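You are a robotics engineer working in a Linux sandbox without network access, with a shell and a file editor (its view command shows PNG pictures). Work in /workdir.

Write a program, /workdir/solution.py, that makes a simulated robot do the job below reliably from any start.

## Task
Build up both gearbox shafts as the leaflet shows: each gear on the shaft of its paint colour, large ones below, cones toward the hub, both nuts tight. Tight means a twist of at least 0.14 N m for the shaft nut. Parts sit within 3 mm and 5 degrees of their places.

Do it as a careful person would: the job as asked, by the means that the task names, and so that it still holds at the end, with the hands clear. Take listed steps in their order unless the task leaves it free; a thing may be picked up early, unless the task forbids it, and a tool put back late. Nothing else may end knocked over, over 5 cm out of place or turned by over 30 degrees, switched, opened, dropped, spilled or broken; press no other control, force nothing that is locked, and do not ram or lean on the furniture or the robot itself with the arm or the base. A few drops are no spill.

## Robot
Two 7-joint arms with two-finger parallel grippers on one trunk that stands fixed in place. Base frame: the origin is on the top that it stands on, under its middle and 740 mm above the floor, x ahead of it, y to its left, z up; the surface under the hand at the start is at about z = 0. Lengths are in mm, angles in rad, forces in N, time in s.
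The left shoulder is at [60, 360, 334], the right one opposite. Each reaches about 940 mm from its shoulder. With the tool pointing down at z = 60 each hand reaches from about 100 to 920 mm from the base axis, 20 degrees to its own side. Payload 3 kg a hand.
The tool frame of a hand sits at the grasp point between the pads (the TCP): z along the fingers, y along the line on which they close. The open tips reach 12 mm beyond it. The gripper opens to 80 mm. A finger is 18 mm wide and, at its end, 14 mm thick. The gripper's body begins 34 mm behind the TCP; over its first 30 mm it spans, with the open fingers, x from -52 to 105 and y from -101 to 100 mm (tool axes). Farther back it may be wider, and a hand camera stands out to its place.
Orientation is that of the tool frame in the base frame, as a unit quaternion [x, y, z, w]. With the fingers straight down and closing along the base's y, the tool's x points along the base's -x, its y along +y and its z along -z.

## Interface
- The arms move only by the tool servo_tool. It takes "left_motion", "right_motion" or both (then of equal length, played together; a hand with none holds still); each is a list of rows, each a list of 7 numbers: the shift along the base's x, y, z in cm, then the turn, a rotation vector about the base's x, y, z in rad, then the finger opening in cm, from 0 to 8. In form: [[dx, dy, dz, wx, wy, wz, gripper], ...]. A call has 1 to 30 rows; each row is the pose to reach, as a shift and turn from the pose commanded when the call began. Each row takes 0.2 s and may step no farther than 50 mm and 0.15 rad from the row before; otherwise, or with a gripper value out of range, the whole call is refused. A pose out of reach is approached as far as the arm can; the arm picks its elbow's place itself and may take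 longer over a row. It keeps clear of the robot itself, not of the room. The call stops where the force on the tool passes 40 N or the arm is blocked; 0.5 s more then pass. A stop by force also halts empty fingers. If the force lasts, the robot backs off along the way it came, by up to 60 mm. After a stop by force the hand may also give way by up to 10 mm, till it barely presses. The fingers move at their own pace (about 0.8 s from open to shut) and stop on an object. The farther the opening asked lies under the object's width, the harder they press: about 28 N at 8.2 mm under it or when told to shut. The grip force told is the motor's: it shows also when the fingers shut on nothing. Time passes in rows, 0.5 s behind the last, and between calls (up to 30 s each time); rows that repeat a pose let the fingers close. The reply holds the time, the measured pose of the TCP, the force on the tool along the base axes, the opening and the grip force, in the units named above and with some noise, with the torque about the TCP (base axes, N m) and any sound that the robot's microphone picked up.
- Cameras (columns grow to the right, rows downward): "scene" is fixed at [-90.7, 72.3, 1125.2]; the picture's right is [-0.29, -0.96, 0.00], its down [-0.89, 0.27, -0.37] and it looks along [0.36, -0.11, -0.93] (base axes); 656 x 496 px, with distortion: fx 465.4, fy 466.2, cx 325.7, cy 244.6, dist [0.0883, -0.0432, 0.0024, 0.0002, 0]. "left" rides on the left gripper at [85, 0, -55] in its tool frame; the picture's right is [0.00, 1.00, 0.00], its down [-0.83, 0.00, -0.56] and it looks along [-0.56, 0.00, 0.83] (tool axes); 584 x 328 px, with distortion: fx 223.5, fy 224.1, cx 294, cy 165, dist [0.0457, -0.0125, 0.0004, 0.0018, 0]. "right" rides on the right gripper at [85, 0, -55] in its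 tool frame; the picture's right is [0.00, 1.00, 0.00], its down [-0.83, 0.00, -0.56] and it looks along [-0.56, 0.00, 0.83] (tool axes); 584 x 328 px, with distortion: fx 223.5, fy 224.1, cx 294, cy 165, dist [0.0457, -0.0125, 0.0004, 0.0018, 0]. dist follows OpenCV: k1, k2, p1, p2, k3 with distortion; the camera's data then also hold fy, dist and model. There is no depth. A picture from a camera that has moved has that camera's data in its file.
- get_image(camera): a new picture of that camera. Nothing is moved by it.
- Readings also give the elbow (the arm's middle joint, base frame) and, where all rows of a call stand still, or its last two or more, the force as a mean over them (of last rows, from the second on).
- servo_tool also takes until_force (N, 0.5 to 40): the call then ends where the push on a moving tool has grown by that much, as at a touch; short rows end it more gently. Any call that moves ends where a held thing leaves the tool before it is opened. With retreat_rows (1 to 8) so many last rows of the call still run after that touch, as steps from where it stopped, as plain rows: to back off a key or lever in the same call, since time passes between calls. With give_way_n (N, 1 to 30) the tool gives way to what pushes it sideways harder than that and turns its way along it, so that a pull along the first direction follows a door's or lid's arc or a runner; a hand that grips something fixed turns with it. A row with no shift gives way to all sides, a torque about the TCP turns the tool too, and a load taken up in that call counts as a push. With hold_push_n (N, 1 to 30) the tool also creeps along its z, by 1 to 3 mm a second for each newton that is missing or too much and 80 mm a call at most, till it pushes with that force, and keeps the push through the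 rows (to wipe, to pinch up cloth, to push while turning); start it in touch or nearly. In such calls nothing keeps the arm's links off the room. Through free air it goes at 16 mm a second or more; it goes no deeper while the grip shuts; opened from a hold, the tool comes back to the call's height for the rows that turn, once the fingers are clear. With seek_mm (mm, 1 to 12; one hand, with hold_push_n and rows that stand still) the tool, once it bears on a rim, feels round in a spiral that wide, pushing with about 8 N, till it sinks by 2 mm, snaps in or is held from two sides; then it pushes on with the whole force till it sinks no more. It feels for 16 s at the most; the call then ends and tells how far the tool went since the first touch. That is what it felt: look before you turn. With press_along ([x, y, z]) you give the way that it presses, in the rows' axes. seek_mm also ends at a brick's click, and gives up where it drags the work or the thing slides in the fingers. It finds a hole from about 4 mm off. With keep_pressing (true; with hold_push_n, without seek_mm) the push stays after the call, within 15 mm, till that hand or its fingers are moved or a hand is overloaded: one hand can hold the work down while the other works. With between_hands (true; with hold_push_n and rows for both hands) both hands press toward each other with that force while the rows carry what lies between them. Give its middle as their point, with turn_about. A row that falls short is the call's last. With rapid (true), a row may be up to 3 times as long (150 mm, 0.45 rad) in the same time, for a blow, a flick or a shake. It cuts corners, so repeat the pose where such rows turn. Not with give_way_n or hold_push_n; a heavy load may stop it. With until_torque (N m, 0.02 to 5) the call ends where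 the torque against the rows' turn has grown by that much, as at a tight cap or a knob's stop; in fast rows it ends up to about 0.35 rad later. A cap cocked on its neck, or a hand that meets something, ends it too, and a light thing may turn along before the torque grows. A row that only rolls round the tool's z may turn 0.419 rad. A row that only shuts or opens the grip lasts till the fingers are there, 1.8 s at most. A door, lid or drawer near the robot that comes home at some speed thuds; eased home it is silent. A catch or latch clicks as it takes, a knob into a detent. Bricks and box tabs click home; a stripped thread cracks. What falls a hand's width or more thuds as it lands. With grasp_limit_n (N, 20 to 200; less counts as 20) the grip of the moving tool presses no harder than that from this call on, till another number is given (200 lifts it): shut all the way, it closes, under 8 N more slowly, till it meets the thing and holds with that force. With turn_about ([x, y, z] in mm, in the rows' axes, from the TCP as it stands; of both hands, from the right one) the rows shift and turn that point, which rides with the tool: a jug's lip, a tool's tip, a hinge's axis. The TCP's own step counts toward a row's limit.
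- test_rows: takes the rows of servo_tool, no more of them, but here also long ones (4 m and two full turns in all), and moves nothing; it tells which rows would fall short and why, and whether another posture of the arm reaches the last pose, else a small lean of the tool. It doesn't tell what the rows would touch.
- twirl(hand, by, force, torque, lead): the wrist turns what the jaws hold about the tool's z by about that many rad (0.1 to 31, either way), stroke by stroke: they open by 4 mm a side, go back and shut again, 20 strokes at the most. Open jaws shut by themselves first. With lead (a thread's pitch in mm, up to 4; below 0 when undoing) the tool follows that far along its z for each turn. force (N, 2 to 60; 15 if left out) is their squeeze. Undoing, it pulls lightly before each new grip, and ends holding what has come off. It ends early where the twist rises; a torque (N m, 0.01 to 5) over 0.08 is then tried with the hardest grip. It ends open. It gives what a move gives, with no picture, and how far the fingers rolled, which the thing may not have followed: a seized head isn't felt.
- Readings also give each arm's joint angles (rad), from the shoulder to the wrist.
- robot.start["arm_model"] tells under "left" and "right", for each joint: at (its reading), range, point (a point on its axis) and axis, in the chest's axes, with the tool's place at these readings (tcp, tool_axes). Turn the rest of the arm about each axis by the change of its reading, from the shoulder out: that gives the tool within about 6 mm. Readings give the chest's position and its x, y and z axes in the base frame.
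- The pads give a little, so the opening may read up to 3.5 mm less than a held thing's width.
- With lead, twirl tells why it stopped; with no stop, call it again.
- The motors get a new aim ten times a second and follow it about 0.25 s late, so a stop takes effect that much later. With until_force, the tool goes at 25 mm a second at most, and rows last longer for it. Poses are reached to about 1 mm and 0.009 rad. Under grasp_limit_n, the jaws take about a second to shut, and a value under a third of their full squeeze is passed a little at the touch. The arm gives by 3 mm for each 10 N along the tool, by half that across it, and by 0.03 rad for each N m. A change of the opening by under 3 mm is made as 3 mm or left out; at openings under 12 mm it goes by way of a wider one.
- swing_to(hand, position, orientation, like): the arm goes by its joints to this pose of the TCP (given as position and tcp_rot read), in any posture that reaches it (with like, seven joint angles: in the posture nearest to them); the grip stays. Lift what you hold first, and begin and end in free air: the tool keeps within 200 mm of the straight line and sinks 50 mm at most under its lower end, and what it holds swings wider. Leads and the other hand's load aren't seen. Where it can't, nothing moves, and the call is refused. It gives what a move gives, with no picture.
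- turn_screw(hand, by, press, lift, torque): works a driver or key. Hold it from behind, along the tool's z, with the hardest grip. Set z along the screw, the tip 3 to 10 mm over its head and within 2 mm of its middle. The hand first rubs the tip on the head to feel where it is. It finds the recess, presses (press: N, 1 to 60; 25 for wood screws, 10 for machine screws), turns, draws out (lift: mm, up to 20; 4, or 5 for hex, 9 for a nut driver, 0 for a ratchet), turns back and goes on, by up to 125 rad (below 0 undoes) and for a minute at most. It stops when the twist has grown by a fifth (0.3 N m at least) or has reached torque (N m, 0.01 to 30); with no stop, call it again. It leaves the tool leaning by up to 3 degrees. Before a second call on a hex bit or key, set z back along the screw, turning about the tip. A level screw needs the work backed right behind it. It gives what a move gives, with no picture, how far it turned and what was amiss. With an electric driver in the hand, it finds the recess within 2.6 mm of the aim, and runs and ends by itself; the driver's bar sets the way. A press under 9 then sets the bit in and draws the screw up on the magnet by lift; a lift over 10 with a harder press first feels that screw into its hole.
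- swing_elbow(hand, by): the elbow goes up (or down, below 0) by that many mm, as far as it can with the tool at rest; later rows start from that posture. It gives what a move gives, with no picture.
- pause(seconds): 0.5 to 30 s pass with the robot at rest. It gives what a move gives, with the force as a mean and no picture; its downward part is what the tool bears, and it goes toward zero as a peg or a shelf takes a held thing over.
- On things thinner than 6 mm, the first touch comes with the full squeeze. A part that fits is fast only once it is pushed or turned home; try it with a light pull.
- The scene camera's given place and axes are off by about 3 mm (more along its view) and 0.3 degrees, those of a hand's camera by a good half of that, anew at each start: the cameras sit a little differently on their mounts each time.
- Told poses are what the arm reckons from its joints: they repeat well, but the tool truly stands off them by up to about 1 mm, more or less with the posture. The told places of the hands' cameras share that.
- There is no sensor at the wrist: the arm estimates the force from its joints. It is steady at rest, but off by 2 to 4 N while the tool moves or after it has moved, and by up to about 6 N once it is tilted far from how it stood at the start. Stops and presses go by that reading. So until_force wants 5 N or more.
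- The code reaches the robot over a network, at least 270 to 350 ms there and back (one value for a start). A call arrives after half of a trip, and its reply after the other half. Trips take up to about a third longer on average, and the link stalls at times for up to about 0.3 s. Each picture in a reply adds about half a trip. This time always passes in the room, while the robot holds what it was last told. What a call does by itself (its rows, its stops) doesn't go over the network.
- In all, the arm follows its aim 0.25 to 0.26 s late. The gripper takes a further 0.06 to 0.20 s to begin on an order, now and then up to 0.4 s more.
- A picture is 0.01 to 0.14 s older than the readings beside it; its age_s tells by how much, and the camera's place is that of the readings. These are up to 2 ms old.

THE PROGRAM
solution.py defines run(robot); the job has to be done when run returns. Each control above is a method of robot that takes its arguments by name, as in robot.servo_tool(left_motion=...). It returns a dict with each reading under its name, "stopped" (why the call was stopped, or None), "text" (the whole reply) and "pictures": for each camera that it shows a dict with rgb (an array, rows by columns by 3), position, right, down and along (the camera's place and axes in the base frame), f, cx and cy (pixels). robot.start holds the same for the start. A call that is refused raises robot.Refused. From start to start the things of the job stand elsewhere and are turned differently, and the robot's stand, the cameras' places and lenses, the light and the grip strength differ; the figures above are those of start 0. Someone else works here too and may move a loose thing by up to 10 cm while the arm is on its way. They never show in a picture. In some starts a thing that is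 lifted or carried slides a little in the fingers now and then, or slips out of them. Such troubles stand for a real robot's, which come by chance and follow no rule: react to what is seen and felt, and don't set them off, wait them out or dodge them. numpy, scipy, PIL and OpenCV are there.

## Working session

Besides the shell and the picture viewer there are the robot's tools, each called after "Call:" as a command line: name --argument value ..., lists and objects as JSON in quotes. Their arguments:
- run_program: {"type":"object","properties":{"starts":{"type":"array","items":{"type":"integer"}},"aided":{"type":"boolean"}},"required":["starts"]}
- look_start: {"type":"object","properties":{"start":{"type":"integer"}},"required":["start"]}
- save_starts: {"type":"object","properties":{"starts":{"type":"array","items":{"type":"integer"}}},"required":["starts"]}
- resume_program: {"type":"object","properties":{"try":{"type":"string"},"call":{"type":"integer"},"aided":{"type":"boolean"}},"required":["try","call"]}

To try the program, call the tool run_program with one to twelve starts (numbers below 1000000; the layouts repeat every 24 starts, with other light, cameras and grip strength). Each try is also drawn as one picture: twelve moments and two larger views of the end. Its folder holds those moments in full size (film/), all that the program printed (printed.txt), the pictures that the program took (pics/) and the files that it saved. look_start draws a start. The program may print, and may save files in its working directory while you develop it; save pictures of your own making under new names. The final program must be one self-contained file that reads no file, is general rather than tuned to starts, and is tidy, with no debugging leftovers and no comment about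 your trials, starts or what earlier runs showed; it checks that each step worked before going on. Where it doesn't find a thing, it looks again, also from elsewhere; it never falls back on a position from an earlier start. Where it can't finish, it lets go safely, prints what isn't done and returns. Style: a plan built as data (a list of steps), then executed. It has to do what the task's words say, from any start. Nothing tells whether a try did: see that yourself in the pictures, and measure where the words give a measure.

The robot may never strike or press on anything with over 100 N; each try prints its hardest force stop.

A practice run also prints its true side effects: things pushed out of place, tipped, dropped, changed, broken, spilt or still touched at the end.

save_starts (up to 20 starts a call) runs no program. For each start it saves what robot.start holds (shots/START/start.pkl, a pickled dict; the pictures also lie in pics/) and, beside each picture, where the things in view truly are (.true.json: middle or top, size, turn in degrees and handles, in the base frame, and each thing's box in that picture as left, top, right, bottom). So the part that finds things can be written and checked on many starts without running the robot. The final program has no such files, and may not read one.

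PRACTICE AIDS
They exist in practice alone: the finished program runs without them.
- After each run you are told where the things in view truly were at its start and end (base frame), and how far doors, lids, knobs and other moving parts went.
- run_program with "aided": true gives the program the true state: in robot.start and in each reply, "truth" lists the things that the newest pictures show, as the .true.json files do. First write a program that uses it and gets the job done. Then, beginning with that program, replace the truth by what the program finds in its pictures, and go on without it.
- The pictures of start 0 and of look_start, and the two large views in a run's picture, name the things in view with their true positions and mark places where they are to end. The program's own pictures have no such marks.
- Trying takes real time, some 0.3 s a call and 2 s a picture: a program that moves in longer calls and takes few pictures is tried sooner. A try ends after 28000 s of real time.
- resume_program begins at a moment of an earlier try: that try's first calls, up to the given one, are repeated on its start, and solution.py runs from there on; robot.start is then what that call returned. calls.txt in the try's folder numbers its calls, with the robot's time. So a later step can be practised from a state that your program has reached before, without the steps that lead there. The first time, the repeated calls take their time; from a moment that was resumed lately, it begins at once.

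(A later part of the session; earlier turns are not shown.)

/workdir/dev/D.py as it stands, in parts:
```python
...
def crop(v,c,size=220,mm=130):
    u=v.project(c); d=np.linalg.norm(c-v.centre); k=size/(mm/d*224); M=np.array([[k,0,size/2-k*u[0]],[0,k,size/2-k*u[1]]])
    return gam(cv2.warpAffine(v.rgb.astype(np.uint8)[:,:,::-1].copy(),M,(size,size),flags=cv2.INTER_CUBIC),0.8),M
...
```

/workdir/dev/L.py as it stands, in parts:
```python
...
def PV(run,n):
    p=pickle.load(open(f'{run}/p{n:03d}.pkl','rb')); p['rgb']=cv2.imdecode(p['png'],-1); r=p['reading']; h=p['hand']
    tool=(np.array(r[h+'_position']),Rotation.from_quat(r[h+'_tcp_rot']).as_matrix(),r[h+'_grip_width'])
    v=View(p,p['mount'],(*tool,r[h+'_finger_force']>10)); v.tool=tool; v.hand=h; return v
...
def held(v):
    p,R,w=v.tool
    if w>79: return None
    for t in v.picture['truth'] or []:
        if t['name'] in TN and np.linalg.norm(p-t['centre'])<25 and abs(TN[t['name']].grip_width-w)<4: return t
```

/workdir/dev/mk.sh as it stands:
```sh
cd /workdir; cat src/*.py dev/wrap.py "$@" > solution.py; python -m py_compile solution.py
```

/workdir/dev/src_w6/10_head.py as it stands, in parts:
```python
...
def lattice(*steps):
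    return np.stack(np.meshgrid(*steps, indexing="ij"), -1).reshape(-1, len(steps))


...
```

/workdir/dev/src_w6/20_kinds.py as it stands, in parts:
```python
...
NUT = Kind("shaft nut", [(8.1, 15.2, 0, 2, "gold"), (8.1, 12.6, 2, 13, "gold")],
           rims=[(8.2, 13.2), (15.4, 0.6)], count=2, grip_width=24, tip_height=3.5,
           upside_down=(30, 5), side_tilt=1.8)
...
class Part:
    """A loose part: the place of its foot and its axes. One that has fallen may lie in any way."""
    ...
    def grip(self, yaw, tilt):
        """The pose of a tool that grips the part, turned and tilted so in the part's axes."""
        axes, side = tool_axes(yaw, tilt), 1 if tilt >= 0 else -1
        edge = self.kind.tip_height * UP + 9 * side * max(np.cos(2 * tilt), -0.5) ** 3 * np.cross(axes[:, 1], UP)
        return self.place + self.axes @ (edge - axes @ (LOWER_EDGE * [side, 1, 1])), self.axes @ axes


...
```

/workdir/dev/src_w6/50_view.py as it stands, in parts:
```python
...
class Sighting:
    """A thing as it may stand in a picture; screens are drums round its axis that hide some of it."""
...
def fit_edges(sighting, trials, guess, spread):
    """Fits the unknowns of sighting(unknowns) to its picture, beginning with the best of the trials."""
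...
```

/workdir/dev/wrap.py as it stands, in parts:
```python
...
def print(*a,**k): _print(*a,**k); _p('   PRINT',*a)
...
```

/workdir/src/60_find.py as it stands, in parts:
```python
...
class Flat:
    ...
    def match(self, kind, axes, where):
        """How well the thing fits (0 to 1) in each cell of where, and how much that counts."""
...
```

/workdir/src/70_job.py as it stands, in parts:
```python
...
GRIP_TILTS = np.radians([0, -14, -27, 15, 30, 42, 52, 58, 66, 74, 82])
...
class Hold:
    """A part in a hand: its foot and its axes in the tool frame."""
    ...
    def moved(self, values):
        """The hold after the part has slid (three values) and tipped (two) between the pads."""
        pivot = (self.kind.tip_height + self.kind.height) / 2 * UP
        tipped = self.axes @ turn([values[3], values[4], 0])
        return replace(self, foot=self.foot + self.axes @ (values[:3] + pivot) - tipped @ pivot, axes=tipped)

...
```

View /workdir/dev/o.png

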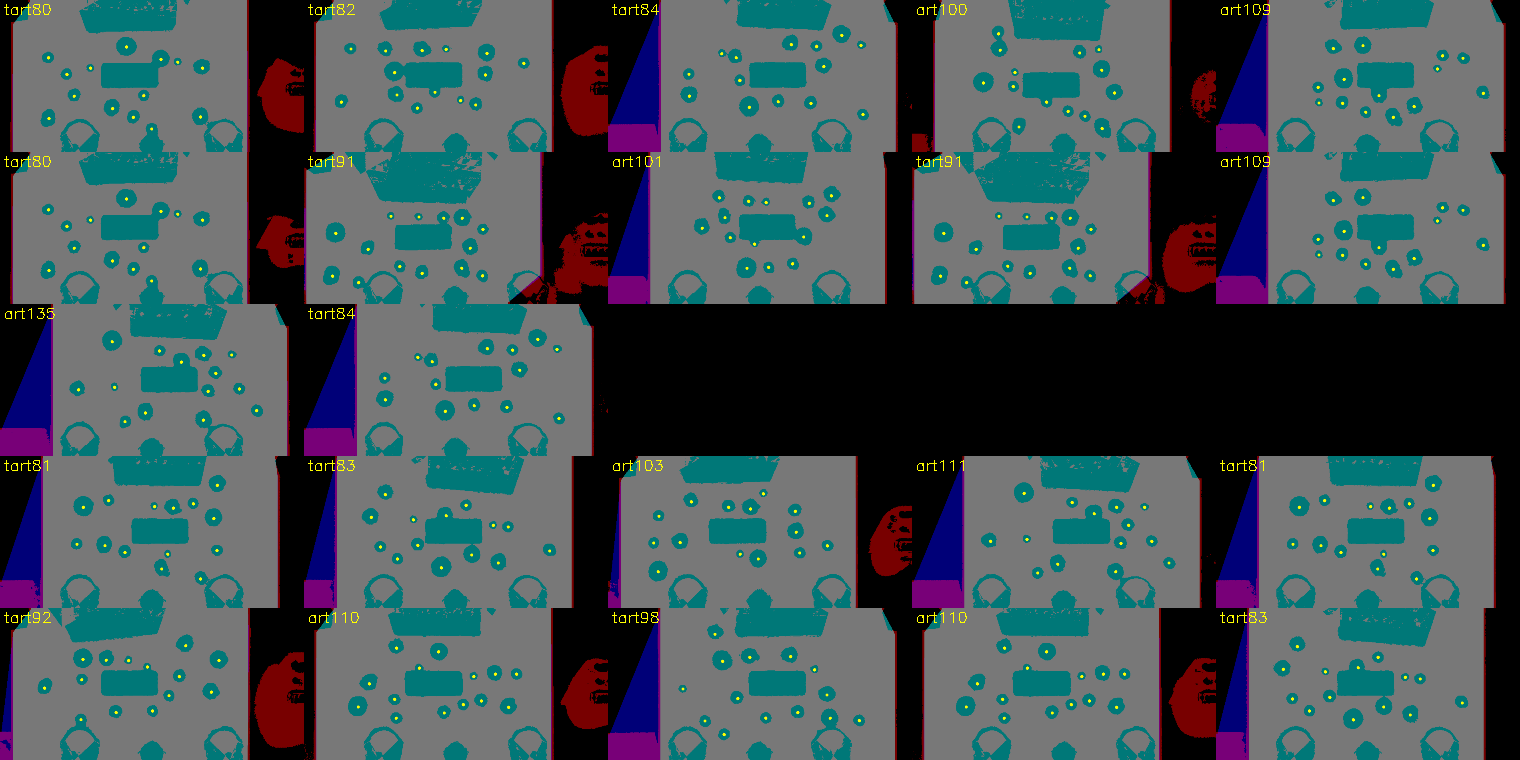

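```bash
cd /workdir && sh dev/mk.sh
```

```text
(no output)
```

Call:
run_program --starts '[109,83,136,137,138,139]' --aided true

```text
start 109: the program ran to its end; ended at 1124 s after 399 calls; force stops 0; side effects: none; picture: runs/047_start109/film.png
truly, at the start (base frame, mm): ball bearing middle [223.0, 125.0, 7.0], turned 15.0 degrees; large yellow marked gear middle [343.0, 118.0, 14.0], turned 83.0 degrees; brass synchro ring middle [177.0, 8.0, 4.0], turned 105.0 degrees; synchro hub middle [260.0, -57.0, 11.0], turned 73.0 degrees; brass synchro ring middle [302.0, 248.0, 4.0], turned -31.0 degrees; small yellow marked gear middle [152.0, -127.0, 14.0], turned -147.0 degrees; ball bearing middle [274.0, -578.0, 7.0], turned 144.0 degrees; large blue marked gear middle [510.0, 23.0, 14.0], turned -153.0 degrees; brass synchro ring middle [460.0, -375.0, 4.0], turned 103.0 degrees; synchro hub middle [206.0, -233.0, 11.0], turned 0.0 degrees; brass synchro ring middle [447.0, -477.0, 4.0], turned 9.0 degrees; small blue marked gear middle [498.0, 173.0, 14.0], turned -60.0 degrees; shaft nut middle [225.0, 243.0, 7.0], turned 31.0 degrees; shaft nut middle [395.0, -349.0, 7.0], turned 16.0 degrees; leaflet middle [694.0, -81.0, 133.0], turned -88.0 degrees
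truly, at the end (base frame, mm): large yellow marked gear middle [360.0, -20.0, 68.0], turned 121.0 degrees; brass synchro ring middle [360.0, -19.0, 99.0], turned 19.0 degrees; synchro hub middle [360.0, -20.0, 88.0], turned 6.0 degrees; small yellow marked gear middle [360.0, -20.0, 109.0], turned 85.0 degrees; large blue marked gear middle [360.0, -160.0, 68.0], turned 176.0 degrees; synchro hub middle [360.0, -160.0, 88.0], turned -149.0 degrees; small blue marked gear middle [360.0, -160.0, 109.0], turned -45.0 degrees; shaft nut middle [360.0, -160.0, 130.0], turned 2.0 degrees; shaft nut middle [360.0, -20.0, 130.0], turned 18.0 degrees; camshaft bearing cap middle [280.0, 875.0, 9.0], turned -90.0 degrees; camshaft middle [420.0, 849.0, 36.0], turned -90.0 degrees
Trying again: the synchro ring has slipped out of the fingers.
Trying again: the small yellow gear has slipped out of the fingers.
Trying again: the shaft nut is askew in the fingers.
Both shafts are built up and both nuts are tight.

start 83: the program ran to its end; ended at 680 s after 328 calls; force stops 0; side effects: none; picture: runs/047_start83/film.png
truly, at the start (base frame, mm): ball bearing middle [294.0, 190.0, 7.0], turned 162.0 degrees; large yellow marked gear middle [182.0, 72.0, 14.0], turned 51.0 degrees; brass synchro ring middle [224.0, 291.0, 4.0], turned 127.0 degrees; synchro hub middle [433.0, 424.0, 11.0], turned 49.0 degrees; brass synchro ring middle [284.0, 377.0, 4.0], turned 44.0 degrees; small yellow marked gear middle [440.0, 50.0, 14.0], turned -49.0 degrees; ball bearing middle [265.0, -470.0, 7.0], turned -149.0 degrees; large blue marked gear middle [245.0, -81.0, 14.0], turned 2.0 degrees; brass synchro ring middle [491.0, -52.0, 4.0], turned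 -139.0 degrees; synchro hub middle [204.0, -213.0, 11.0], turned -20.0 degrees; brass synchro ring middle [383.0, -262.0, 4.0], turned 36.0 degrees; small blue marked gear middle [550.0, 352.0, 14.0], turned 164.0 degrees; shaft nut middle [421.0, 212.0, 7.0], turned -94.0 degrees; leaflet middle [660.0, -81.0, 133.0], turned -95.0 degrees
truly, at the end (base frame, mm): large yellow marked gear middle [360.0, 80.0, 68.0], turned -47.0 degrees; brass synchro ring middle [359.0, 81.0, 99.0], turned 82.0 degrees; synchro hub middle [360.0, 80.0, 88.0], turned 36.0 degrees; small yellow marked gear middle [440.0, 50.0, 14.0], turned -49.0 degrees; ball bearing middle [360.0, -60.0, 47.0], turned -45.0 degrees; large blue marked gear middle [360.0, -60.0, 68.0], turned -22.0 degrees; brass synchro ring middle [360.0, -60.0, 99.0], turned -50.0 degrees; synchro hub middle [360.0, -60.0, 88.0], turned 16.0 degrees; small blue marked gear middle [550.0, 352.0, 14.0], turned 164.0 degrees; shaft nut middle [421.0, 212.0, 7.0], turned -94.0 degrees; shaft nut middle [392.0, -187.0, 7.0], turned 121.0 degrees
Trying again: the large blue gear has slipped out of the fingers.
Stopped: the small yellow gear could not be gripped. Not done:
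- put a small yellow gear on the yellow shaft
- seat that small yellow gear
- put a small blue gear on the blue shaft
- seat that small blue gear
- put a shaft nut on the yellow shaft
- tighten that shaft nut
- put a shaft nut on the blue shaft
- tighten that shaft nut

start 136: the program ran to its end; ended at 1002 s after 360 calls; force stops 1, the hardest at 40 N; side effects: none; picture: runs/047_start136/film.png
truly, at the start (base frame, mm): ball bearing middle [282.0, 312.0, 7.0], turned -95.0 degrees; large yellow marked gear middle [537.0, 445.0, 14.0], turned 77.0 degrees; brass synchro ring middle [185.0, 65.0, 4.0], turned -159.0 degrees; synchro hub middle [366.0, 383.0, 11.0], turned -7.0 degrees; brass synchro ring middle [333.0, 465.0, 4.0], turned -144.0 degrees; small yellow marked gear middle [500.0, -211.0, 14.0], turned 155.0 degrees; ball bearing middle [486.0, -80.0, 7.0], turned 113.0 degrees; large blue marked gear middle [295.0, -96.0, 14.0], turned -39.0 degrees; brass synchro ring middle [184.0, -23.0, 4.0], turned -41.0 degrees; synchro hub middle [350.0, -295.0, 11.0], turned 126.0 degrees; brass synchro ring middle [102.0, -63.0, 4.0], turned -23.0 degrees; small blue marked gear middle [540.0, 124.0, 14.0], turned -71.0 degrees; shaft nut middle [485.0, 293.0, 7.0], turned 53.0 degrees; shaft nut middle [525.0, 21.0, 7.0], turned 166.0 degrees; leaflet middle [694.0, 105.0, 133.0], turned -88.0 degrees
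truly, at the end (base frame, mm): large yellow marked gear middle [360.0, 180.0, 68.0], turned 76.0 degrees; synchro hub middle [360.0, 40.0, 88.0], turned -37.0 degrees; small yellow marked gear middle [360.0, 180.0, 109.0], turned 156.0 degrees; large blue marked gear middle [360.0, 40.0, 68.0], turned -11.0 degrees; synchro hub middle [360.0, 180.0, 88.0], turned 172.0 degrees; brass synchro ring middle [360.0, 40.0, 99.0], turned 15.0 degrees; small blue marked gear middle [360.0, 40.0, 109.0], turned -103.0 degrees; shaft nut middle [360.0, 180.0, 130.0], turned 44.0 degrees; shaft nut middle [360.0, 40.0, 130.0], turned 104.0 degrees
Both shafts are built up and both nuts are tight.

start 137: the program ran to its end; ended at 1023 s after 354 calls; force stops 0; side effects: none; picture: runs/047_start137/film.png
truly, at the start (base frame, mm): ball bearing middle [248.0, -261.0, 7.0], turned -36.0 degrees; large yellow marked gear middle [385.0, 71.0, 14.0], turned 93.0 degrees; brass synchro ring middle [358.0, 228.0, 4.0], turned 161.0 degrees; synchro hub middle [255.0, 44.0, 11.0], turned -9.0 degrees; brass synchro ring middle [211.0, 157.0, 4.0], turned -116.0 degrees; small yellow marked gear middle [485.0, -155.0, 14.0], turned 15.0 degrees; ball bearing middle [494.0, -258.0, 7.0], turned -140.0 degrees; large blue marked gear middle [592.0, -418.0, 14.0], turned -79.0 degrees; brass synchro ring middle [255.0, -521.0, 4.0], turned 57.0 degrees; synchro hub middle [469.0, -454.0, 11.0], turned -56.0 degrees; brass synchro ring middle [202.0, -348.0, 4.0], turned 179.0 degrees; small blue marked gear middle [484.0, -29.0, 14.0], turned -120.0 degrees; shaft nut middle [504.0, 135.0, 7.0], turned -129.0 degrees; shaft nut middle [341.0, -454.0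, 7.0], turned -33.0 degrees; leaflet middle [679.0, -85.0, 133.0], turned -86.0 degrees
truly, at the end (base frame, mm): ball bearing middle [360.0, -210.0, 47.0], turned -144.0 degrees; large yellow marked gear middle [360.0, -70.0, 68.0], turned 128.0 degrees; synchro hub middle [360.0, -209.0, 88.0], turned 19.0 degrees; small yellow marked gear middle [360.0, -70.0, 109.0], turned -106.0 degrees; large blue marked gear middle [360.0, -210.0, 68.0], turned -97.0 degrees; brass synchro ring middle [360.0, -70.0, 99.0], turned 161.0 degrees; synchro hub middle [360.0, -70.0, 88.0], turned -42.0 degrees; brass synchro ring middle [361.0, -210.0, 99.0], turned 175.0 degrees; small blue marked gear middle [360.0, -210.0, 109.0], turned -47.0 degrees; shaft nut middle [360.0, -70.0, 130.0], turned -124.0 degrees; shaft nut middle [360.0, -210.0, 130.0], turned -5.0 degrees; camshaft bearing cap middle [280.0, 825.0, 9.0], turned -90.0 degrees; camshaft bearing cap middle [280.0, 885.0, 9.0], turned -90.0 degrees; cylinder head middle [350.0, 1070.0, 72.0], turned -90.0 degrees
Both shafts are built up and both nuts are tight.

start 138: the program ran to its end; ended at 1098 s after 394 calls; force stops 0; side effects: none; picture: runs/047_start138/film.png
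truly, at the start (base frame, mm): ball bearing middle [525.0, -22.0, 7.0], turned -177.0 degrees; large yellow marked gear middle [504.0, -141.0, 14.0], turned 58.0 degrees; brass synchro ring middle [185.0, 79.0, 4.0], turned 42.0 degrees; synchro hub middle [364.0, 181.0, 11.0], turned -96.0 degrees; small yellow marked gear middle [222.0, -294.0, 14.0], turned -149.0 degrees; ball bearing middle [244.0, -20.0, 7.0], turned 106.0 degrees; large blue marked gear middle [458.0, -434.0, 14.0], turned -38.0 degrees; brass synchro ring middle [330.0, -337.0, 4.0], turned -113.0 degrees; synchro hub middle [385.0, -248.0, 11.0], turned -21.0 degrees; brass synchro ring middle [223.0, -151.0, 4.0], turned -110.0 degrees; small blue marked gear middle [497.0, 231.0, 14.0], turned 33.0 degrees; shaft nut middle [333.0, 356.0, 7.0], turned -148.0 degrees; shaft nut middle [547.0, -283.0, 7.0], turned -12.0 degrees; leaflet middle [694.0, -63.0, 133.0], turned -93.0 degrees
truly, at the end (base frame, mm): ball bearing middle [360.0, -110.0, 47.0], turned -164.0 degrees; large yellow marked gear middle [360.0, 30.0, 68.0], turned 106.0 degrees; synchro hub middle [360.0, 30.0, 88.0], turned -20.0 degrees; brass synchro ring middle [360.0, -110.0, 99.0], turned -17.0 degrees; small yellow marked gear middle [360.0, 30.0, 109.0], turned -112.0 degrees; large blue marked gear middle [360.0, -110.0, 68.0], turned -29.0 degrees; brass synchro ring middle [360.0, 30.0, 99.0], turned -60.0 degrees; synchro hub middle [360.0, -110.0, 88.0], turned -40.0 degrees; small blue marked gear middle [360.0, -110.0, 109.0], turned 34.0 degrees; shaft nut middle [360.0, -110.0, 130.0], turned 152.0 degrees; shaft nut middle [360.0, 30.0, 130.0], turned -5.0 degrees
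Trying again: the right arm was stopped: stopped (right hand): the held thing left the tool; the commanded pose is now the measured one.
Both shafts are built up and both nuts are tight.

start 139: the program ran to its end; ended at 1159 s after 408 calls; force stops 0; side effects: none; picture: runs/047_start139/film.png
truly, at the start (base frame, mm): ball bearing middle [132.0, 168.0, 7.0], turned 147.0 degrees; large yellow marked gear middle [335.0, 600.0, 14.0], turned -158.0 degrees; synchro hub middle [122.0, 616.0, 11.0], turned -122.0 degrees; brass synchro ring middle [167.0, 278.0, 4.0], turned -117.0 degrees; small yellow marked gear middle [258.0, -73.0, 14.0], turned -149.0 degrees; ball bearing middle [407.0, 60.0, 7.0], turned 114.0 degrees; large blue marked gear middle [408.0, -33.0, 14.0], turned -16.0 degrees; brass synchro ring middle [119.0, -134.0, 4.0], turned -1.0 degrees; synchro hub middle [156.0, -31.0, 11.0], turned -23.0 degrees; brass synchro ring middle [349.0, -137.0, 4.0], turned -84.0 degrees; small blue marked gear middle [256.0, 438.0, 14.0], turned 32.0 degrees; shaft nut middle [415.0, 185.0, 7.0], turned -149.0 degrees; shaft nut middle [420.0, 323.0, 7.0], turned 175.0 degrees; leaflet middle [585.0, 160.0, 133.0], turned -92.0 degrees
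truly, at the end (base frame, mm): large yellow marked gear middle [310.0, 230.0, 68.0], turned 138.0 degrees; brass synchro ring middle [310.0, 230.0, 99.0], turned 25.0 degrees; synchro hub middle [310.0, 90.0, 88.0], turned 116.0 degrees; brass synchro ring middle [310.0, 90.0, 99.0], turned -169.0 degrees; small yellow marked gear middle [310.0, 230.0, 109.0], turned 173.0 degrees; large blue marked gear middle [310.0, 90.0, 68.0], turned 30.0 degrees; synchro hub middle [310.0, 230.0, 88.0], turned -151.0 degrees; small blue marked gear middle [310.0, 90.0, 109.0], turned -31.0 degrees; shaft nut middle [310.0, 90.0, 130.0], turned 130.0 degrees; shaft nut middle [310.0, 230.0, 130.0], turned 163.0 degrees
Both shafts are built up and both nuts are tight.
```

```bash
cd /workdir && awk '/## put a small yellow/{f=1} f' runs/047_start83/log.txt | cut -c1-200 | head -70; grep -n -B12 -A12 -i -E "stopped.*(40|force on the tool pass|pass)" runs/047_start136/log.txt | cut -c1-220 | head -60; grep -n -B8 -A25 "askew" runs/047_start109/log.txt | cut -c1-220 | head -50
```

```text
## put a small yellow gear on the yellow shaft call 274 54
    275  536.2 swing_ r [ 519.1 -404.3  301.9] [-0.2 -0.3  0. ] 63.4   
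    276  539.8 swing_ r [ 237.5 -816.   368.6] [ 0.  -0.4 -0.6] 63.4   
    277  541.0 servo_ l [237.9 817.  368.6] [-0.5 -1.1 -1.3] 75.9   
    278  544.0 swing_ l [494.8 501.1 566.6] [-2.3 -0.2 -0.2] 75.9   
    279  547.2 swing_ l [452.2  48.1  81.8] [-1.5  0.5  0. ] 75.9   
   way 16 left 47 yaw 180 tilt 27 [ 0.57  0.47  0.02  2.09  0.3   0.99 -2.76] 
    280 pic [ 85.64   0.15 -54.06]
   found 0 []
    281  552.6 swing_ l [446.4  42.9 350. ] [-0.9  0.7  1. ] 75.9   
    282 pic [ 85.86   0.05 -53.64]
   found 2 [('llow gear', 440, 48, 0.86), ('shaft nut', 422, 212, 0.85)]
   loc small yellow gear 0.9 [440.22  49.9    0.  ] [('rked gear', [440.0, 50.0, 14.0], 0, [0.0, 27.0])]
   loc shaft nut 0.95 [421.34 212.44   0.  ] [('shaft nut', [421.0, 212.0, 7.0], 0, [0.0, 13.0])]
    283  558.2 swing_ l [452.5  49.9  82.1] [0.4 0.2 1.3] 75.9   
   way 14 left 47 yaw 180 tilt 27 [ 0.57  0.47  0.02  2.09  0.3   0.99 -2.77] 
    284 pic [ 86.     0.09 -53.8 ]
   found 0 []
    285  563.6 swing_ l [447.1  44.3 350. ] [-1.5 -0.1  1.4] 75.9   
    286 pic [ 85.61   0.21 -53.51]
   found 2 [('llow gear', 440, 48, 0.85), ('shaft nut', 422, 212, 0.85)]
   loc shaft nut 0.82 [421.34 212.3    0.  ] [('shaft nut', [421.0, 212.0, 7.0], 0, [0.0, 13.0])]
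   loc small yellow gear 0.88 [440.23  49.99   0.  ] [('rked gear', [440.0, 50.0, 14.0], 0, [0.0, 27.0])]
    287  569.2 swing_ l [452.   50.   82.1] [0.9 0.1 0.1] 75.9   
   way 14 left 47 yaw 180 tilt 27 [ 0.57  0.47  0.02  2.09  0.3   0.99 -2.77] 
    288 pic [ 85.71  -0.24 -53.62]
   found 0 []
    289  574.6 swing_ l [447.1  44.1 350.6] [-0.5 -0.5 -0.2] 75.9   
    290 pic [ 85.91   0.1  -53.25]
   found 2 [('llow gear', 440, 48, 0.85), ('shaft nut', 422, 212, 0.85)]
   loc shaft nut 0.91 [421.17 212.38   0.  ] [('shaft nut', [421.0, 212.0, 7.0], 0, [0.0, 13.0])]
   loc small yellow gear 0.9 [440.11  50.12   0.  ] [('rked gear', [440.0, 50.0, 14.0], 0, [0.0, 27.0])]
    291  580.2 swing_ l [452.2  50.3  82.2] [-0.8  0.1  1.4] 75.9   
   way 14 left 47 yaw 180 tilt 27 [ 0.57  0.47  0.02  2.09  0.3   0.99 -2.77] 
    292 pic [ 86.19  -0.15 -53.67]
   found 0 []
    293  585.6 swing_ l [447.9  44.1 349.9] [0.2 0.  0.8] 75.9   
    294 pic [ 86.    -0.17 -53.58]
   found 2 [('shaft nut', 422, 212, 0.86), ('llow gear', 440, 48, 0.86)]
   loc shaft nut 0.94 [421.22 212.25   0.  ] [('shaft nut', [421.0, 212.0, 7.0], 0, [0.0, 13.0])]
   loc small yellow gear 0.9 [440.13  49.83   0.  ] [('rked gear', [440.0, 50.0, 14.0], 0, [0.0, 27.0])]
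    295  591.3 swing_ l [451.9  49.7  82.3] [ 0.5  0.3 -0.2] 75.9   
   way 14 left 47 yaw 180 tilt 27 [ 0.57  0.47  0.02  2.09  0.3   0.99 -2.77] 
    296 pic [ 85.58   0.13 -53.66]
   found 0 []
    297  596.7 swing_ l [447.5  43.9 350. ] [-2.8  1.1  2.1] 75.9   
    298 pic [ 85.64  -0.1  -54.07]
   found 2 [('shaft nut', 422, 212, 0.86), ('llow gear', 440, 48, 0.85)]
   loc shaft nut 0.91 [421.44 212.35   0.  ] [('shaft nut', [421.0, 212.0, 7.0], 0, [0.0, 13.0])]
   loc small yellow gear 0.9 [440.42  50.03   0.  ] [('rked gear', [440.0, 50.0, 14.0], 0, [0.0, 27.0])]
    299  602.3 swing_ l [452.1  50.1  81.9] [ 0.9 -0.2  0.4] 75.9   
   way 16 left 47 yaw 180 tilt 27 [ 0.57  0.47  0.02  2.09  0.3   0.99 -2.77] 
    300 pic [ 86.16  -0.02 -54.  ]
   found 0 []
    301  607.7 swing_ l [447.2  44.  350.3] [ 0.8  0.4 -0.7] 75.9   
    302 pic [ 85.83   0.09 -53.5 ]
   found 2 [('llow gear', 440, 48, 0.85), ('shaft nut', 420, 212, 0.84)]
   loc shaft nut 0.9 [421.09 212.39   0.  ] [('shaft nut', [421.0, 212.0, 7.0], 0, [0.0, 13.0])]
   loc small yellow gear 0.87 [440.07  50.18   0.  ] [('rked gear', [440.0, 50.0, 14.0], 0, [0.0, 27.0])]
    303  613.3 swing_ l [452.   50.2  82.2] [0.6 1.5 0.6] 75.9   
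   way 14 left 47 yaw 180 tilt 27 [ 0.57  0.47  0.02  2.09  0.3   0.99 -2.77] 
    304 pic [ 85.98   0.08 -53.91]
   found 0 []
    305  618.7 swing_ l [447.7  43.8 349.9] [-0.6 -1.2  0.4] 75.9   
    306 pic [ 85.64   0.28 -53.5 ]
   found 2 [('shaft nut', 422, 212, 0.86), ('llow gear', 440, 48, 0.85)]
   loc shaft nut 0.9 [421.45 212.4    0.  ] [('shaft nut', [421.0, 212.0, 7.0], 0, [0.0, 13.0])]
   loc small yellow gear 0.86 [440.39  50.16   0.  ] [('rked gear', [440.0, 50.0, 14.0], 0, [0.0, 27.0])]
    307  624.3 swing_ l [452.2  50.1  81.7] [ 0.2 -0.5  2.9] 75.9   
   way 14 left 47 yaw 180 tilt 27 [ 0.57  0.47  0.02  2.09  0.3   0.99 -2.77] 
184-## seat that large yellow gear call 129 31
185-    130  279.8 servo_ l [360.2 179.5 167.7] [ 0.5 -0.6 -0.9] 62.2   
186-    131 pic [ 85.37   0.41 -53.89]
187-   fit large yellow gear [-0.73  0.3  54.8  -0.    0.01] 0.9 [359.37 180.12  54.68] [('rked gear', [360.0, 180.0, 68.0], 0, [54.0, 82.0]), ('l bearing', [360.0, 180.0, 47.0], 0, [40.0, 54.0])]
188-## put a large blue gear on the blue shaft call 131 31
189-    132  283.3 swing_ l [419.7 -46.4 252.5] [-4.   1.3 -3.3] 62.2   
190-    133  285.1 swing_ l [294.3 -96.6  81.3] [-1.8 -0.4 -1.1] 62.2   
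191-   way 212 left 77 yaw -90 tilt 0 [ 1.1   0.35  0.    2.36  0.    0.42 -0.47] 
192-    134 pic [ 86.15   0.25 -53.83]
193-   found 2 [('blue gear', 294, -96, 0.8), ('chro ring', 186, -28, 0.71)]
194-   loc large blue gear 0.88 [294.45 -95.92   0.  ] [('rked gear', [295.0, -96.0, 14.0], 0, [0.0, 27.0])]
195-   loc synchro ring 0.73 [184.21 -22.37   0.  ] [('chro ring', [184.0, -23.0, 4.0], 0, [0.0, 8.0])]
196:    135  289.5 servo_ l [294.5 -95.6  26.3] [-3.5  0.2 -1.7] 62.2 stopped in row 3 (left hand): the force on the tool passed its limit at 40 N (the readings are from after the stop)  
197-    136  291.0 servo_ l [294.  -96.   81.6] [-2.5 -1.5 -2.4] 62.2   
198-    137  292.6 swing_ l [295.5 -96.5  81.8] [-3.5 -0.4 -2.5] 62.2   
199-   way 212 left 77 yaw -75 tilt 0 [ 1.1   0.35  0.    2.36  0.    0.42 -0.21] 
200-    138 pic [ 86.21   0.41 -53.77]
201-   found 1 [('blue gear', 294, -96, 0.82)]
202-   loc large blue gear 0.86 [294.44 -95.87   0.  ] [('rked gear', [295.0, -96.0, 14.0], 0, [0.0, 27.0])]
203-    139  296.7 servo_ l [295.1 -96.2  26.7] [-2.   0.7 -2.5] 62.2   
204-    140  298.1 servo_ l [295.  -96.3  26.9] [-3.6  1.3  1.4] 45.6   
205-    141  299.8 servo_ l [295.2 -95.5  81.8] [-1.8  1.8 -7.4] 45.6   
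206-    142  301.4 swing_ l [294.9 -95.9 181.9] [-2.1 -0.6 -7.7] 45.6   
207-    143  303.7 swing_ l [360.8  38.7 185.1] [-0.3 -1.5 -6.9] 45.6   
208-   way 22 left 61 yaw -47 tilt 0 [ 0.82 -0.08  0.    2.61  0.    0.59 -0.  ] 
491-    317  677.7 servo_ r [ 395.5 -348.7   17.7] [0.9 1.2 0.6] 23.5   
492-    318  679.2 servo_ r [ 401.8 -348.1   71.8] [ 0.4  2.  -0.8] 23.5   
493-    319  682.1 swing_ r [ 427.5 -123.6  199.5] [0.  2.  0.9] 23.5   
494-    320  684.0 swing_ r [360.4 -19.5 175.3] [0.4 0.1 0.5] 23.5   
495-   way 22 right 61 yaw 49 tilt 15 [ 0.85  0.1  -0.    2.35  0.    0.95 -0.  ] 
496-    321 pic [ 85.74   0.06 -55.33]
497-   fit shaft nut [-0.26  0.12 -0.31  0.   -0.  ] 0.32 [359.86 -20.01 157.28] [('shaft nut', [359.0, -21.0, 164.0], 0, [158.0, 171.0]), ('rked gear', [360.0, -20.0, 109.0], 0, [95.0, 123.0])]
498-   fit shaft nut [ -7.04  -0.06 -12.49  -0.    -0.08] 0.42 [355.99 -24.68 145.09] [('shaft nut', [359.0, -21.0, 164.0], 0, [158.0, 171.0]), ('rked gear', [360.0, -20.0, 109.0], 0, [95.0, 123.0])]
499:   TROUBLE the shaft nut is askew in the fingers
500:   PRINT Trying again: the shaft nut is askew in the fingers.
501-    322  688.3 swing_ r [ 509.  -423.7   69.3] [ 1.1  2.2 -0.6] 23.4   
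502-   way 15 right 61 yaw -8 tilt 15 [-0.14  0.34 -0.    2.36  0.    0.69 -0.  ] 
503-    323  689.5 servo_ r [ 509.3 -424.    27. ] [0.5 2.1 0. ] 23.5   
504-    324  690.3 servo_ r [ 508.5 -424.4   26.5] [0.7 2.3 1.8] 0.0 stopped in row 1 (right hand): the held thing left the tool  
505-    325  691.8 servo_ r [ 508.4 -424.4   26.5] [0.5 2.1 0.2] 40.0   
506-    326  693.3 servo_ r [ 508.6 -424.1   78.9] [ 0.2  1.5 -0.7] 40.0   
507-    327  696.0 swing_ r [ 508.5 -424.2   70.7] [ 0.3  0.7 -0.3] 40.0   
508-   way 175 right 79 yaw 45 tilt 0 [-0.14  0.27  0.    2.56  0.    0.3  -0.93] 
509-    328 pic [ 85.18   1.03 -55.42]
510-   found 1 [('shaft nut', 506, -426, 0.84)]
511-   loc shaft nut 0.86 [ 507.18 -424.84    0.  ] [('shaft nut', [508.0, -425.0, 7.0], 0, [0.0, 13.0])]
512-    329  699.9 servo_ r [ 507.3 -424.4   15. ] [-0.4  0.5  0.6] 40.0   
513-    330  701.3 servo_ r [ 507.3 -424.6   15.2] [-0.3  0.1  0.7] 23.5   
514-    331  702.8 servo_ r [ 507.7 -423.7   70.7] [ 1.7  0.5 -1. ] 23.5   
515-    332  705.7 swing_ r [360.1 -19.  173.5] [ 0.  -0.7 -0.7] 23.5   
516-   way 21 right 61 yaw 49 tilt 0 [ 0.85 -0.01 -0.    2.56  0.    0.58 -0.  ] [-0.12  0.    0.12 -0.    0.01  0.01 -0.01]
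517-    333 pic [ 85.3    0.36 -55.11]
518-   fit shaft nut [-0.53 -0.14 -0.19  0.   -0.  ] 0.93 [359.71 -19.56 158.11] [('shaft nut', [360.0, -20.0, 165.0], 0, [158.0, 171.0]), ('rked gear', [360.0, -20.0, 109.0], 0, [95.0, 123.0])]
519-   fit shaft nut [-0.74 -0.15 -0.01 -0.   -0.01] 0.93 [359.61 -19.7  158.28] [('shaft nut', [360.0, -20.0, 165.0], 0, [158.0, 171.0]), ('rked gear', [360.0, -20.0, 109.0], 0, [95.0, 123.0])]
520-    334  707.6 servo_ r [360.3 -19.  158.8] [-0.1  0.2 -0.1] 23.5   
521-    335  709.7 servo_ r [360.3 -19.1 147.5] [ 0.4 -0.3  1.2] 23.5 stopped in row 6 (right hand): FORCE  
522-    336  711.0 servo_ r [360.3 -19.1 147.4] [0.3 0.  0.8] 40.5   
523-    337  712.1 servo_ r [359.9 -18.6 168.4] [-0.2  0.3 -0.4] 40.5   
524-## tighten that shaft nut call 337 62
525-    338  713.7 servo_ r [360.2 -18.8 168.1] [-0.2  0.4 -0.2] 20.4   
```

```bash
cd /workdir/dev && cat > k7.py <<'EOF'
from D import *
ims=[]
for run,n in [('047_start109',321),('047_start109',333),('046_start135',334),('045_start91',416)]:
    v=PV('/workdir/runs/'+run,n); t=held(v); c=np.array(t['centre'],float); print(t)
    im,M=crop(v,c,400,70); ims.append(im)
v=PV('/workdir/runs/047_start83',280)
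cv2.imwrite('o.png',np.vstack([np.hstack(ims),np.pad(v.rgb[:,:,::-1].astype(np.uint8),((0,0),(0,1600-584),(0,0)))]))
EOF
python k7.py; sed -n 478,492p ../runs/047_start109/log.txt | cut -c1-200
```

```text
{'name': 'shaft nut', 'centre': [359.0, -21.0, 164.0], 'size': [31.0, 31.0, 13.0], 'yaw': 80.0, 'tilt': 0, 'foot_top_z': [158.0, 171.0]}
{'name': 'shaft nut', 'centre': [360.0, -20.0, 165.0], 'size': [31.0, 31.0, 13.0], 'yaw': 18.0, 'tilt': 0, 'foot_top_z': [158.0, 171.0]}
{'name': 'shaft nut', 'centre': [361.0, -160.0, 165.0], 'size': [31.0, 31.0, 13.0], 'yaw': -8.0, 'tilt': 1, 'foot_top_z': [158.0, 172.0]}
{'name': 'shaft nut', 'centre': [310.0, 90.0, 164.0], 'size': [31.0, 31.0, 13.0], 'yaw': 141.0, 'tilt': 1, 'foot_top_z': [158.0, 171.0]}
    309  659.3 servo_ l [ 360.2 -160.   168.4] [-0.7  0.2  0.6] 70.4   
    310 pic [ 85.87   0.02 -53.25]
   fit small blue gear [ 0.68 -0.02 94.33  0.01 -0.  ] 0.61 [ 360.7  -159.91   94.18] [('rked gear', [360.0, -160.0, 109.0], 0, [95.0, 123.0]), ('chro ring', [360.0, -160.0, 99.0], 0, [95.0, 103.0])]
## put a shaft nut on the yellow shaft call 310 59
    311  663.9 swing_ l [677.7 248.3 248.8] [-0.8  0.7  0.1] 70.4   
    312  667.6 swing_ l [238.3 817.3 368.3] [ 0.5 -1.  -0.9] 70.4   
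    313  669.1 servo_ r [ 237.9 -816.   368.5] [0.7 0.3 0.1] 40.5   
    314  672.4 swing_ r [ 402.  -348.2   71.8] [0.7 1.1 0. ] 40.5   
   way 220 right 75 yaw 0 tilt 15 [0.03 0.11 0.   2.74 0.02 0.54 0.02] 
    315 pic [ 85.39   0.34 -55.58]
   found 1 [('shaft nut', 394, -348, 0.86)]
   loc shaft nut 0.9 [ 394.89 -348.95    0.  ] [('shaft nut', [395.0, -349.0, 7.0], 0, [0.0, 13.0])]
    316  676.1 servo_ r [ 395.6 -348.8   17.5] [0.8 1.3 0.6] 40.5   
    317  677.7 servo_ r [ 395.5 -348.7   17.7] [0.9 1.2 0.6] 23.5   
    318  679.2 servo_ r [ 401.8 -348.1   71.8] [ 0.4  2.  -0.8] 23.5   
```

View /workdir/dev/o.png

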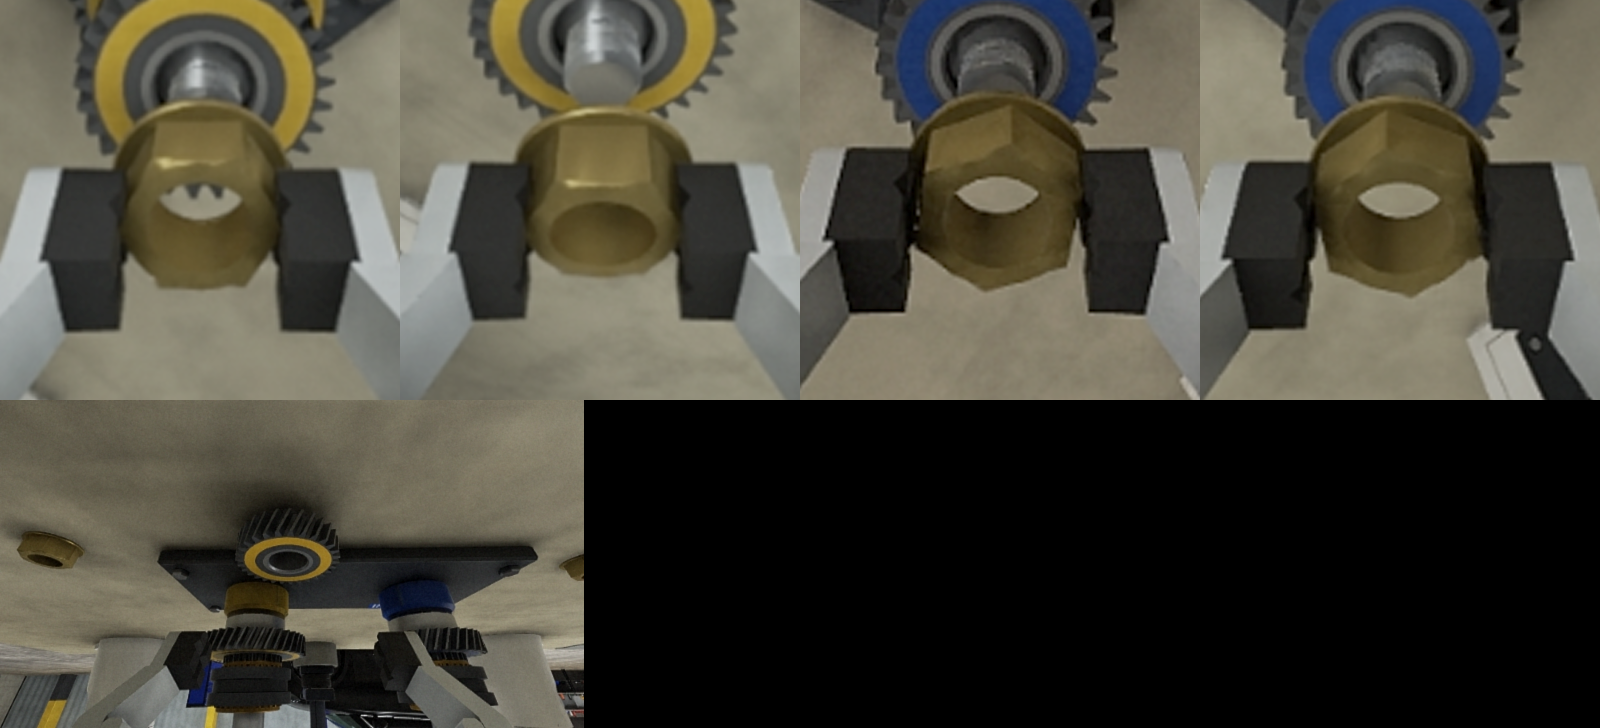

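```bash
cd /workdir/dev && cat > k8.py <<'EOF'
from D import *
import re
rows=[]
for run in sorted(glob.glob('/workdir/runs/0[34]*')):
    if not os.path.exists(run+'/log.txt'): continue
    L=open(run+'/log.txt').read().split('\n')
    for i,l in enumerate(L):
        m=re.match(r'\s+(\d+) pic',l)
        if m and L[i+1].startswith('   fit shaft nut') and L[i+2].startswith('   fit shaft nut'):
            n=int(m[1])
            try: v=PV(run,n)
            except Exception: continue
            t=held(v) if v.picture['truth'] else None
            if not t: continue
            p,R,w=v.tool; tilt=np.arcsin(R[2,0]) ; tilt=GRIP_TILTS[np.abs(GRIP_TILTS-np.arccos(-R[2,2])*np.sign(R[2,0])).argmin()]
            gp,gR=Part(NUT,np.zeros(3)).grip(0,tilt); hold=Hold(v.hand,NUT,-gp@gR,gR.T)
            out=[]
            for rims in ([(8.2, 13.2), (15.4, 0.6)],[(8.2, 13.2), (15.4, 0.6),(8.1,0.3)],[(8.2, 13.2), (15.4, 0.6),(8.1,1.0)]):
                NUT.rims=rims
                def sighting(values):
                    now = hold.moved(values); return Sighting(v, NUT, p + R @ now.foot, R @ now.axes)
                unmoved = np.zeros(5)
                slides = lattice(np.arange(-8, 8.1), [0], np.arange(-12, 3.1, 0.75), [0], np.arange(-0.4, 0.41, 0.08))
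                near, ns = fit_edges(sighting, [unmoved], unmoved, np.array([0.4, 0.3, 0.4, 0.003, 0.005]))
                far, fs = fit_edges(sighting, slides, unmoved, np.array([1.5, 0.3, 2.0, 0.005, 0.04]))
                b=far if fs>ns+0.12 else near; e=(sighting(b).place+6.5*sighting(b).axes[:,2]-t['centre'])
                out.append(f"{ns:.2f} {fs:.2f} {b[0]:5.1f}{b[2]:5.1f} e{np.linalg.norm(e[:2]):.1f}")
            print(run[-12:],n,round(np.degrees(tilt)),w,' | '.join(out),flush=True)
EOF
python k8.py
```

```text
/032_start82 289 0 23.6 0.64 0.79   1.9 -1.6 e3.7 | 0.62 0.75   1.8 -1.5 e3.6 | 0.62 0.68   0.2 -0.4 e1.9
/032_start82 328 0 26.8 0.88 0.88   0.2  0.4 e0.4 | 0.84 0.82   0.2  0.4 e0.4 | 0.81 0.79   0.2  0.3 e0.4
039_start100 291 0 26.7 0.84 0.88  -0.7  0.4 e0.6 | 0.81 0.82  -0.7  0.4 e0.6 | 0.80 0.84  -0.6  0.4 e0.6
039_start100 332 0 23.5 0.87 0.82  -0.4 -0.2 e0.8 | 0.78 0.79  -0.3 -0.2 e0.7 | 0.83 0.84  -0.3 -0.2 e0.7
039_start103 300 0 23.4 0.80 0.60   0.3 -0.2 e0.5 | 0.74 0.76   0.3 -0.2 e0.5 | 0.74 0.82   0.3 -0.2 e0.6
039_start103 339 0 23.4 0.87 0.65  -0.8 -0.3 e0.4 | 0.81 0.80  -0.8 -0.3 e0.4 | 0.83 0.91  -0.8 -0.3 e0.3
039_start111 321 0 26.6 0.85 0.88  -0.2  0.1 e1.6 | 0.80 0.84  -0.2  0.1 e1.6 | 0.80 0.81  -0.2  0.1 e1.5
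039_start111 357 0 23.4 0.89 0.66  -0.6  0.1 e1.2 | 0.84 0.62  -0.5  0.1 e1.1 | 0.86 0.68  -0.6  0.1 e1.2
/039_start80 311 0 23.3 0.93 0.90  -0.3  0.3 e0.2 | 0.87 0.86  -0.1  0.2 e0.2 | 0.91 0.89  -0.3  0.3 e0.2
/039_start80 353 0 26.6 0.87 0.85  -0.3 -0.1 e0.9 | 0.78 0.83  -0.3 -0.1 e0.9 | 0.86 0.86  -0.3 -0.1 e0.9
/039_start81 295 0 26.5 0.81 0.79  -0.2 -0.2 e0.6 | 0.75 0.70  -0.2 -0.2 e0.5 | 0.76 0.78  -0.1 -0.2 e0.5
/039_start81 332 0 23.5 0.90 0.92  -0.3 -0.1 e0.9 | 0.83 0.76  -0.3 -0.1 e0.8 | 0.85 0.86  -0.2 -0.2 e0.8
/039_start92 301 0 26.5 0.89 0.89  -0.8 -0.0 e1.3 | 0.85 0.77  -0.8 -0.1 e1.3 | 0.86 0.87  -0.8 -0.1 e1.3
/039_start92 337 -14 26.4 0.95 0.95  -0.9 -0.1 e1.4 | 0.95 0.95  -0.9 -0.1 e1.4 | 0.95 0.95  -0.9 -0.1 e1.4
040_start101 349 0 26.8 0.89 0.88  -0.4  0.0 e0.5 | 0.85 0.82  -0.4  0.0 e0.5 | 0.81 0.82  -0.4 -0.0 e0.4
040_start101 387 -27 23.6 0.92 0.82  -0.3  0.8 e3.2 | 0.92 0.82  -0.3  0.8 e3.2 | 0.87 0.64  -0.3  0.8 e3.2
/045_start91 376 15 26.3 0.62 0.73   0.8  0.3 e0.5 | 0.72 0.71   0.9  0.4 e0.6 | 0.60 0.81  -1.4  2.4 e2.2
/045_start91 416 15 26.4 0.68 0.67  -0.6  0.5 e1.4 | 0.67 0.80   1.6 -1.6 e1.0 | 0.78 0.58  -0.6  0.6 e1.3
046_start110 309 0 23.4 0.87 0.84   0.4  0.5 e0.7 | 0.77 0.79   0.5  0.5 e0.7 | 0.86 0.86   0.4  0.5 e0.7
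046_start110 345 -27 26.7 0.78 0.92   2.7 -1.0 e2.6 | 0.78 0.92   2.7 -1.0 e2.6 | 0.73 0.79   0.1 -0.6 e0.6
046_start135 297 0 26.6 0.91 0.87  -0.1  0.0 e1.4 | 0.87 0.83  -0.1  0.0 e1.4 | 0.84 0.81  -0.1  0.0 e1.4
046_start135 334 15 26.6 0.66 0.88  -1.4  2.5 e3.0 | 0.67 0.70   1.0  0.3 e0.7 | 0.73 0.89  -1.4  2.5 e2.9
046_start135 351 0 25.6 0.91 0.92  -0.6  0.2 e2.1 | 0.85 0.85  -0.5  0.2 e2.0 | 0.86 0.88  -0.6  0.2 e2.1
/046_start84 291 0 25.8 0.88 0.85  -0.5  0.4 e2.1 | 0.83 0.84  -0.5  0.4 e2.1 | 0.86 0.86  -0.4  0.4 e2.1
/046_start84 326 0 23.4 0.92 0.92   0.3  1.0 e1.5 | 0.88 0.80   0.3  1.0 e1.5 | 0.84 0.87   0.3  1.0 e1.4
/046_start98 382 0 23.5 0.89 0.92  -0.2  0.3 e0.7 | 0.84 0.80  -0.2  0.3 e0.7 | 0.84 0.85  -0.1  0.3 e0.6
/046_start98 417 30 23.5 0.30 0.41  -0.1  0.1 e3.5 | 0.31 0.67   3.1 -1.0 e0.6 | 0.33 0.32   0.5  0.4 e2.9
047_start109 321 15 23.5 0.34 0.41  -0.6 -0.5 e1.2 | 0.51 0.63   0.4 -2.5 e2.3 | 0.54 0.75  -2.8  1.0 e1.0
047_start109 333 0 23.5 0.92 0.93  -0.5 -0.1 e0.6 | 0.82 0.77  -0.4 -0.1 e0.7 | 0.86 0.87  -0.5 -0.1 e0.7
047_start109 370 42 26.7 0.54 0.55   0.5 -0.5 e0.0 | 0.46 0.39   0.8 -0.1 e0.4 | 0.55 0.40   0.7 -0.4 e0.3
047_start136 300 0 26.6 0.85 0.87  -0.1 -0.1 e1.4 | 0.79 0.75  -0.1 -0.1 e1.3 | 0.81 0.82  -0.1 -0.1 e1.3
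047_start136 333 0 25.6 0.83 0.88  -0.3 -0.3 e0.9 | 0.77 0.84  -0.3 -0.4 e0.8 | 0.81 0.84  -0.2 -0.4 e0.8
047_start137 291 0 26.2 0.83 0.84   0.1  0.9 e0.3 | 0.78 0.82   0.1  0.9 e0.3 | 0.75 0.80   0.1  0.8 e0.3
047_start137 327 15 23.2 0.68 0.45   0.7  0.7 e1.0 | 0.63 0.40   0.6  0.9 e1.1 | 0.88 0.40   0.5  1.2 e1.2
047_start138 331 0 26.5 0.88 0.88  -0.1  0.3 e1.6 | 0.80 0.79  -0.0  0.3 e1.5 | 0.84 0.84  -0.0  0.3 e1.5
047_start138 366 30 23.4 0.65 0.39  -0.6 -0.3 e0.6 | 0.58 0.42  -0.5 -0.1 e0.6 | 0.67 0.43  -0.5 -0.2 e0.6
047_start139 334 15 26.4 0.54 0.37  -0.1 -0.5 e0.8 | 0.55 0.72   1.8 -2.8 e1.9 | 0.62 0.71  -0.5 -0.2 e0.9
047_start139 380 15 27.0 0.39 0.74   1.7 -3.0 e2.0 | 0.53 0.78   1.7 -3.3 e2.0 | 0.82 0.67  -1.2  0.1 e1.1
```

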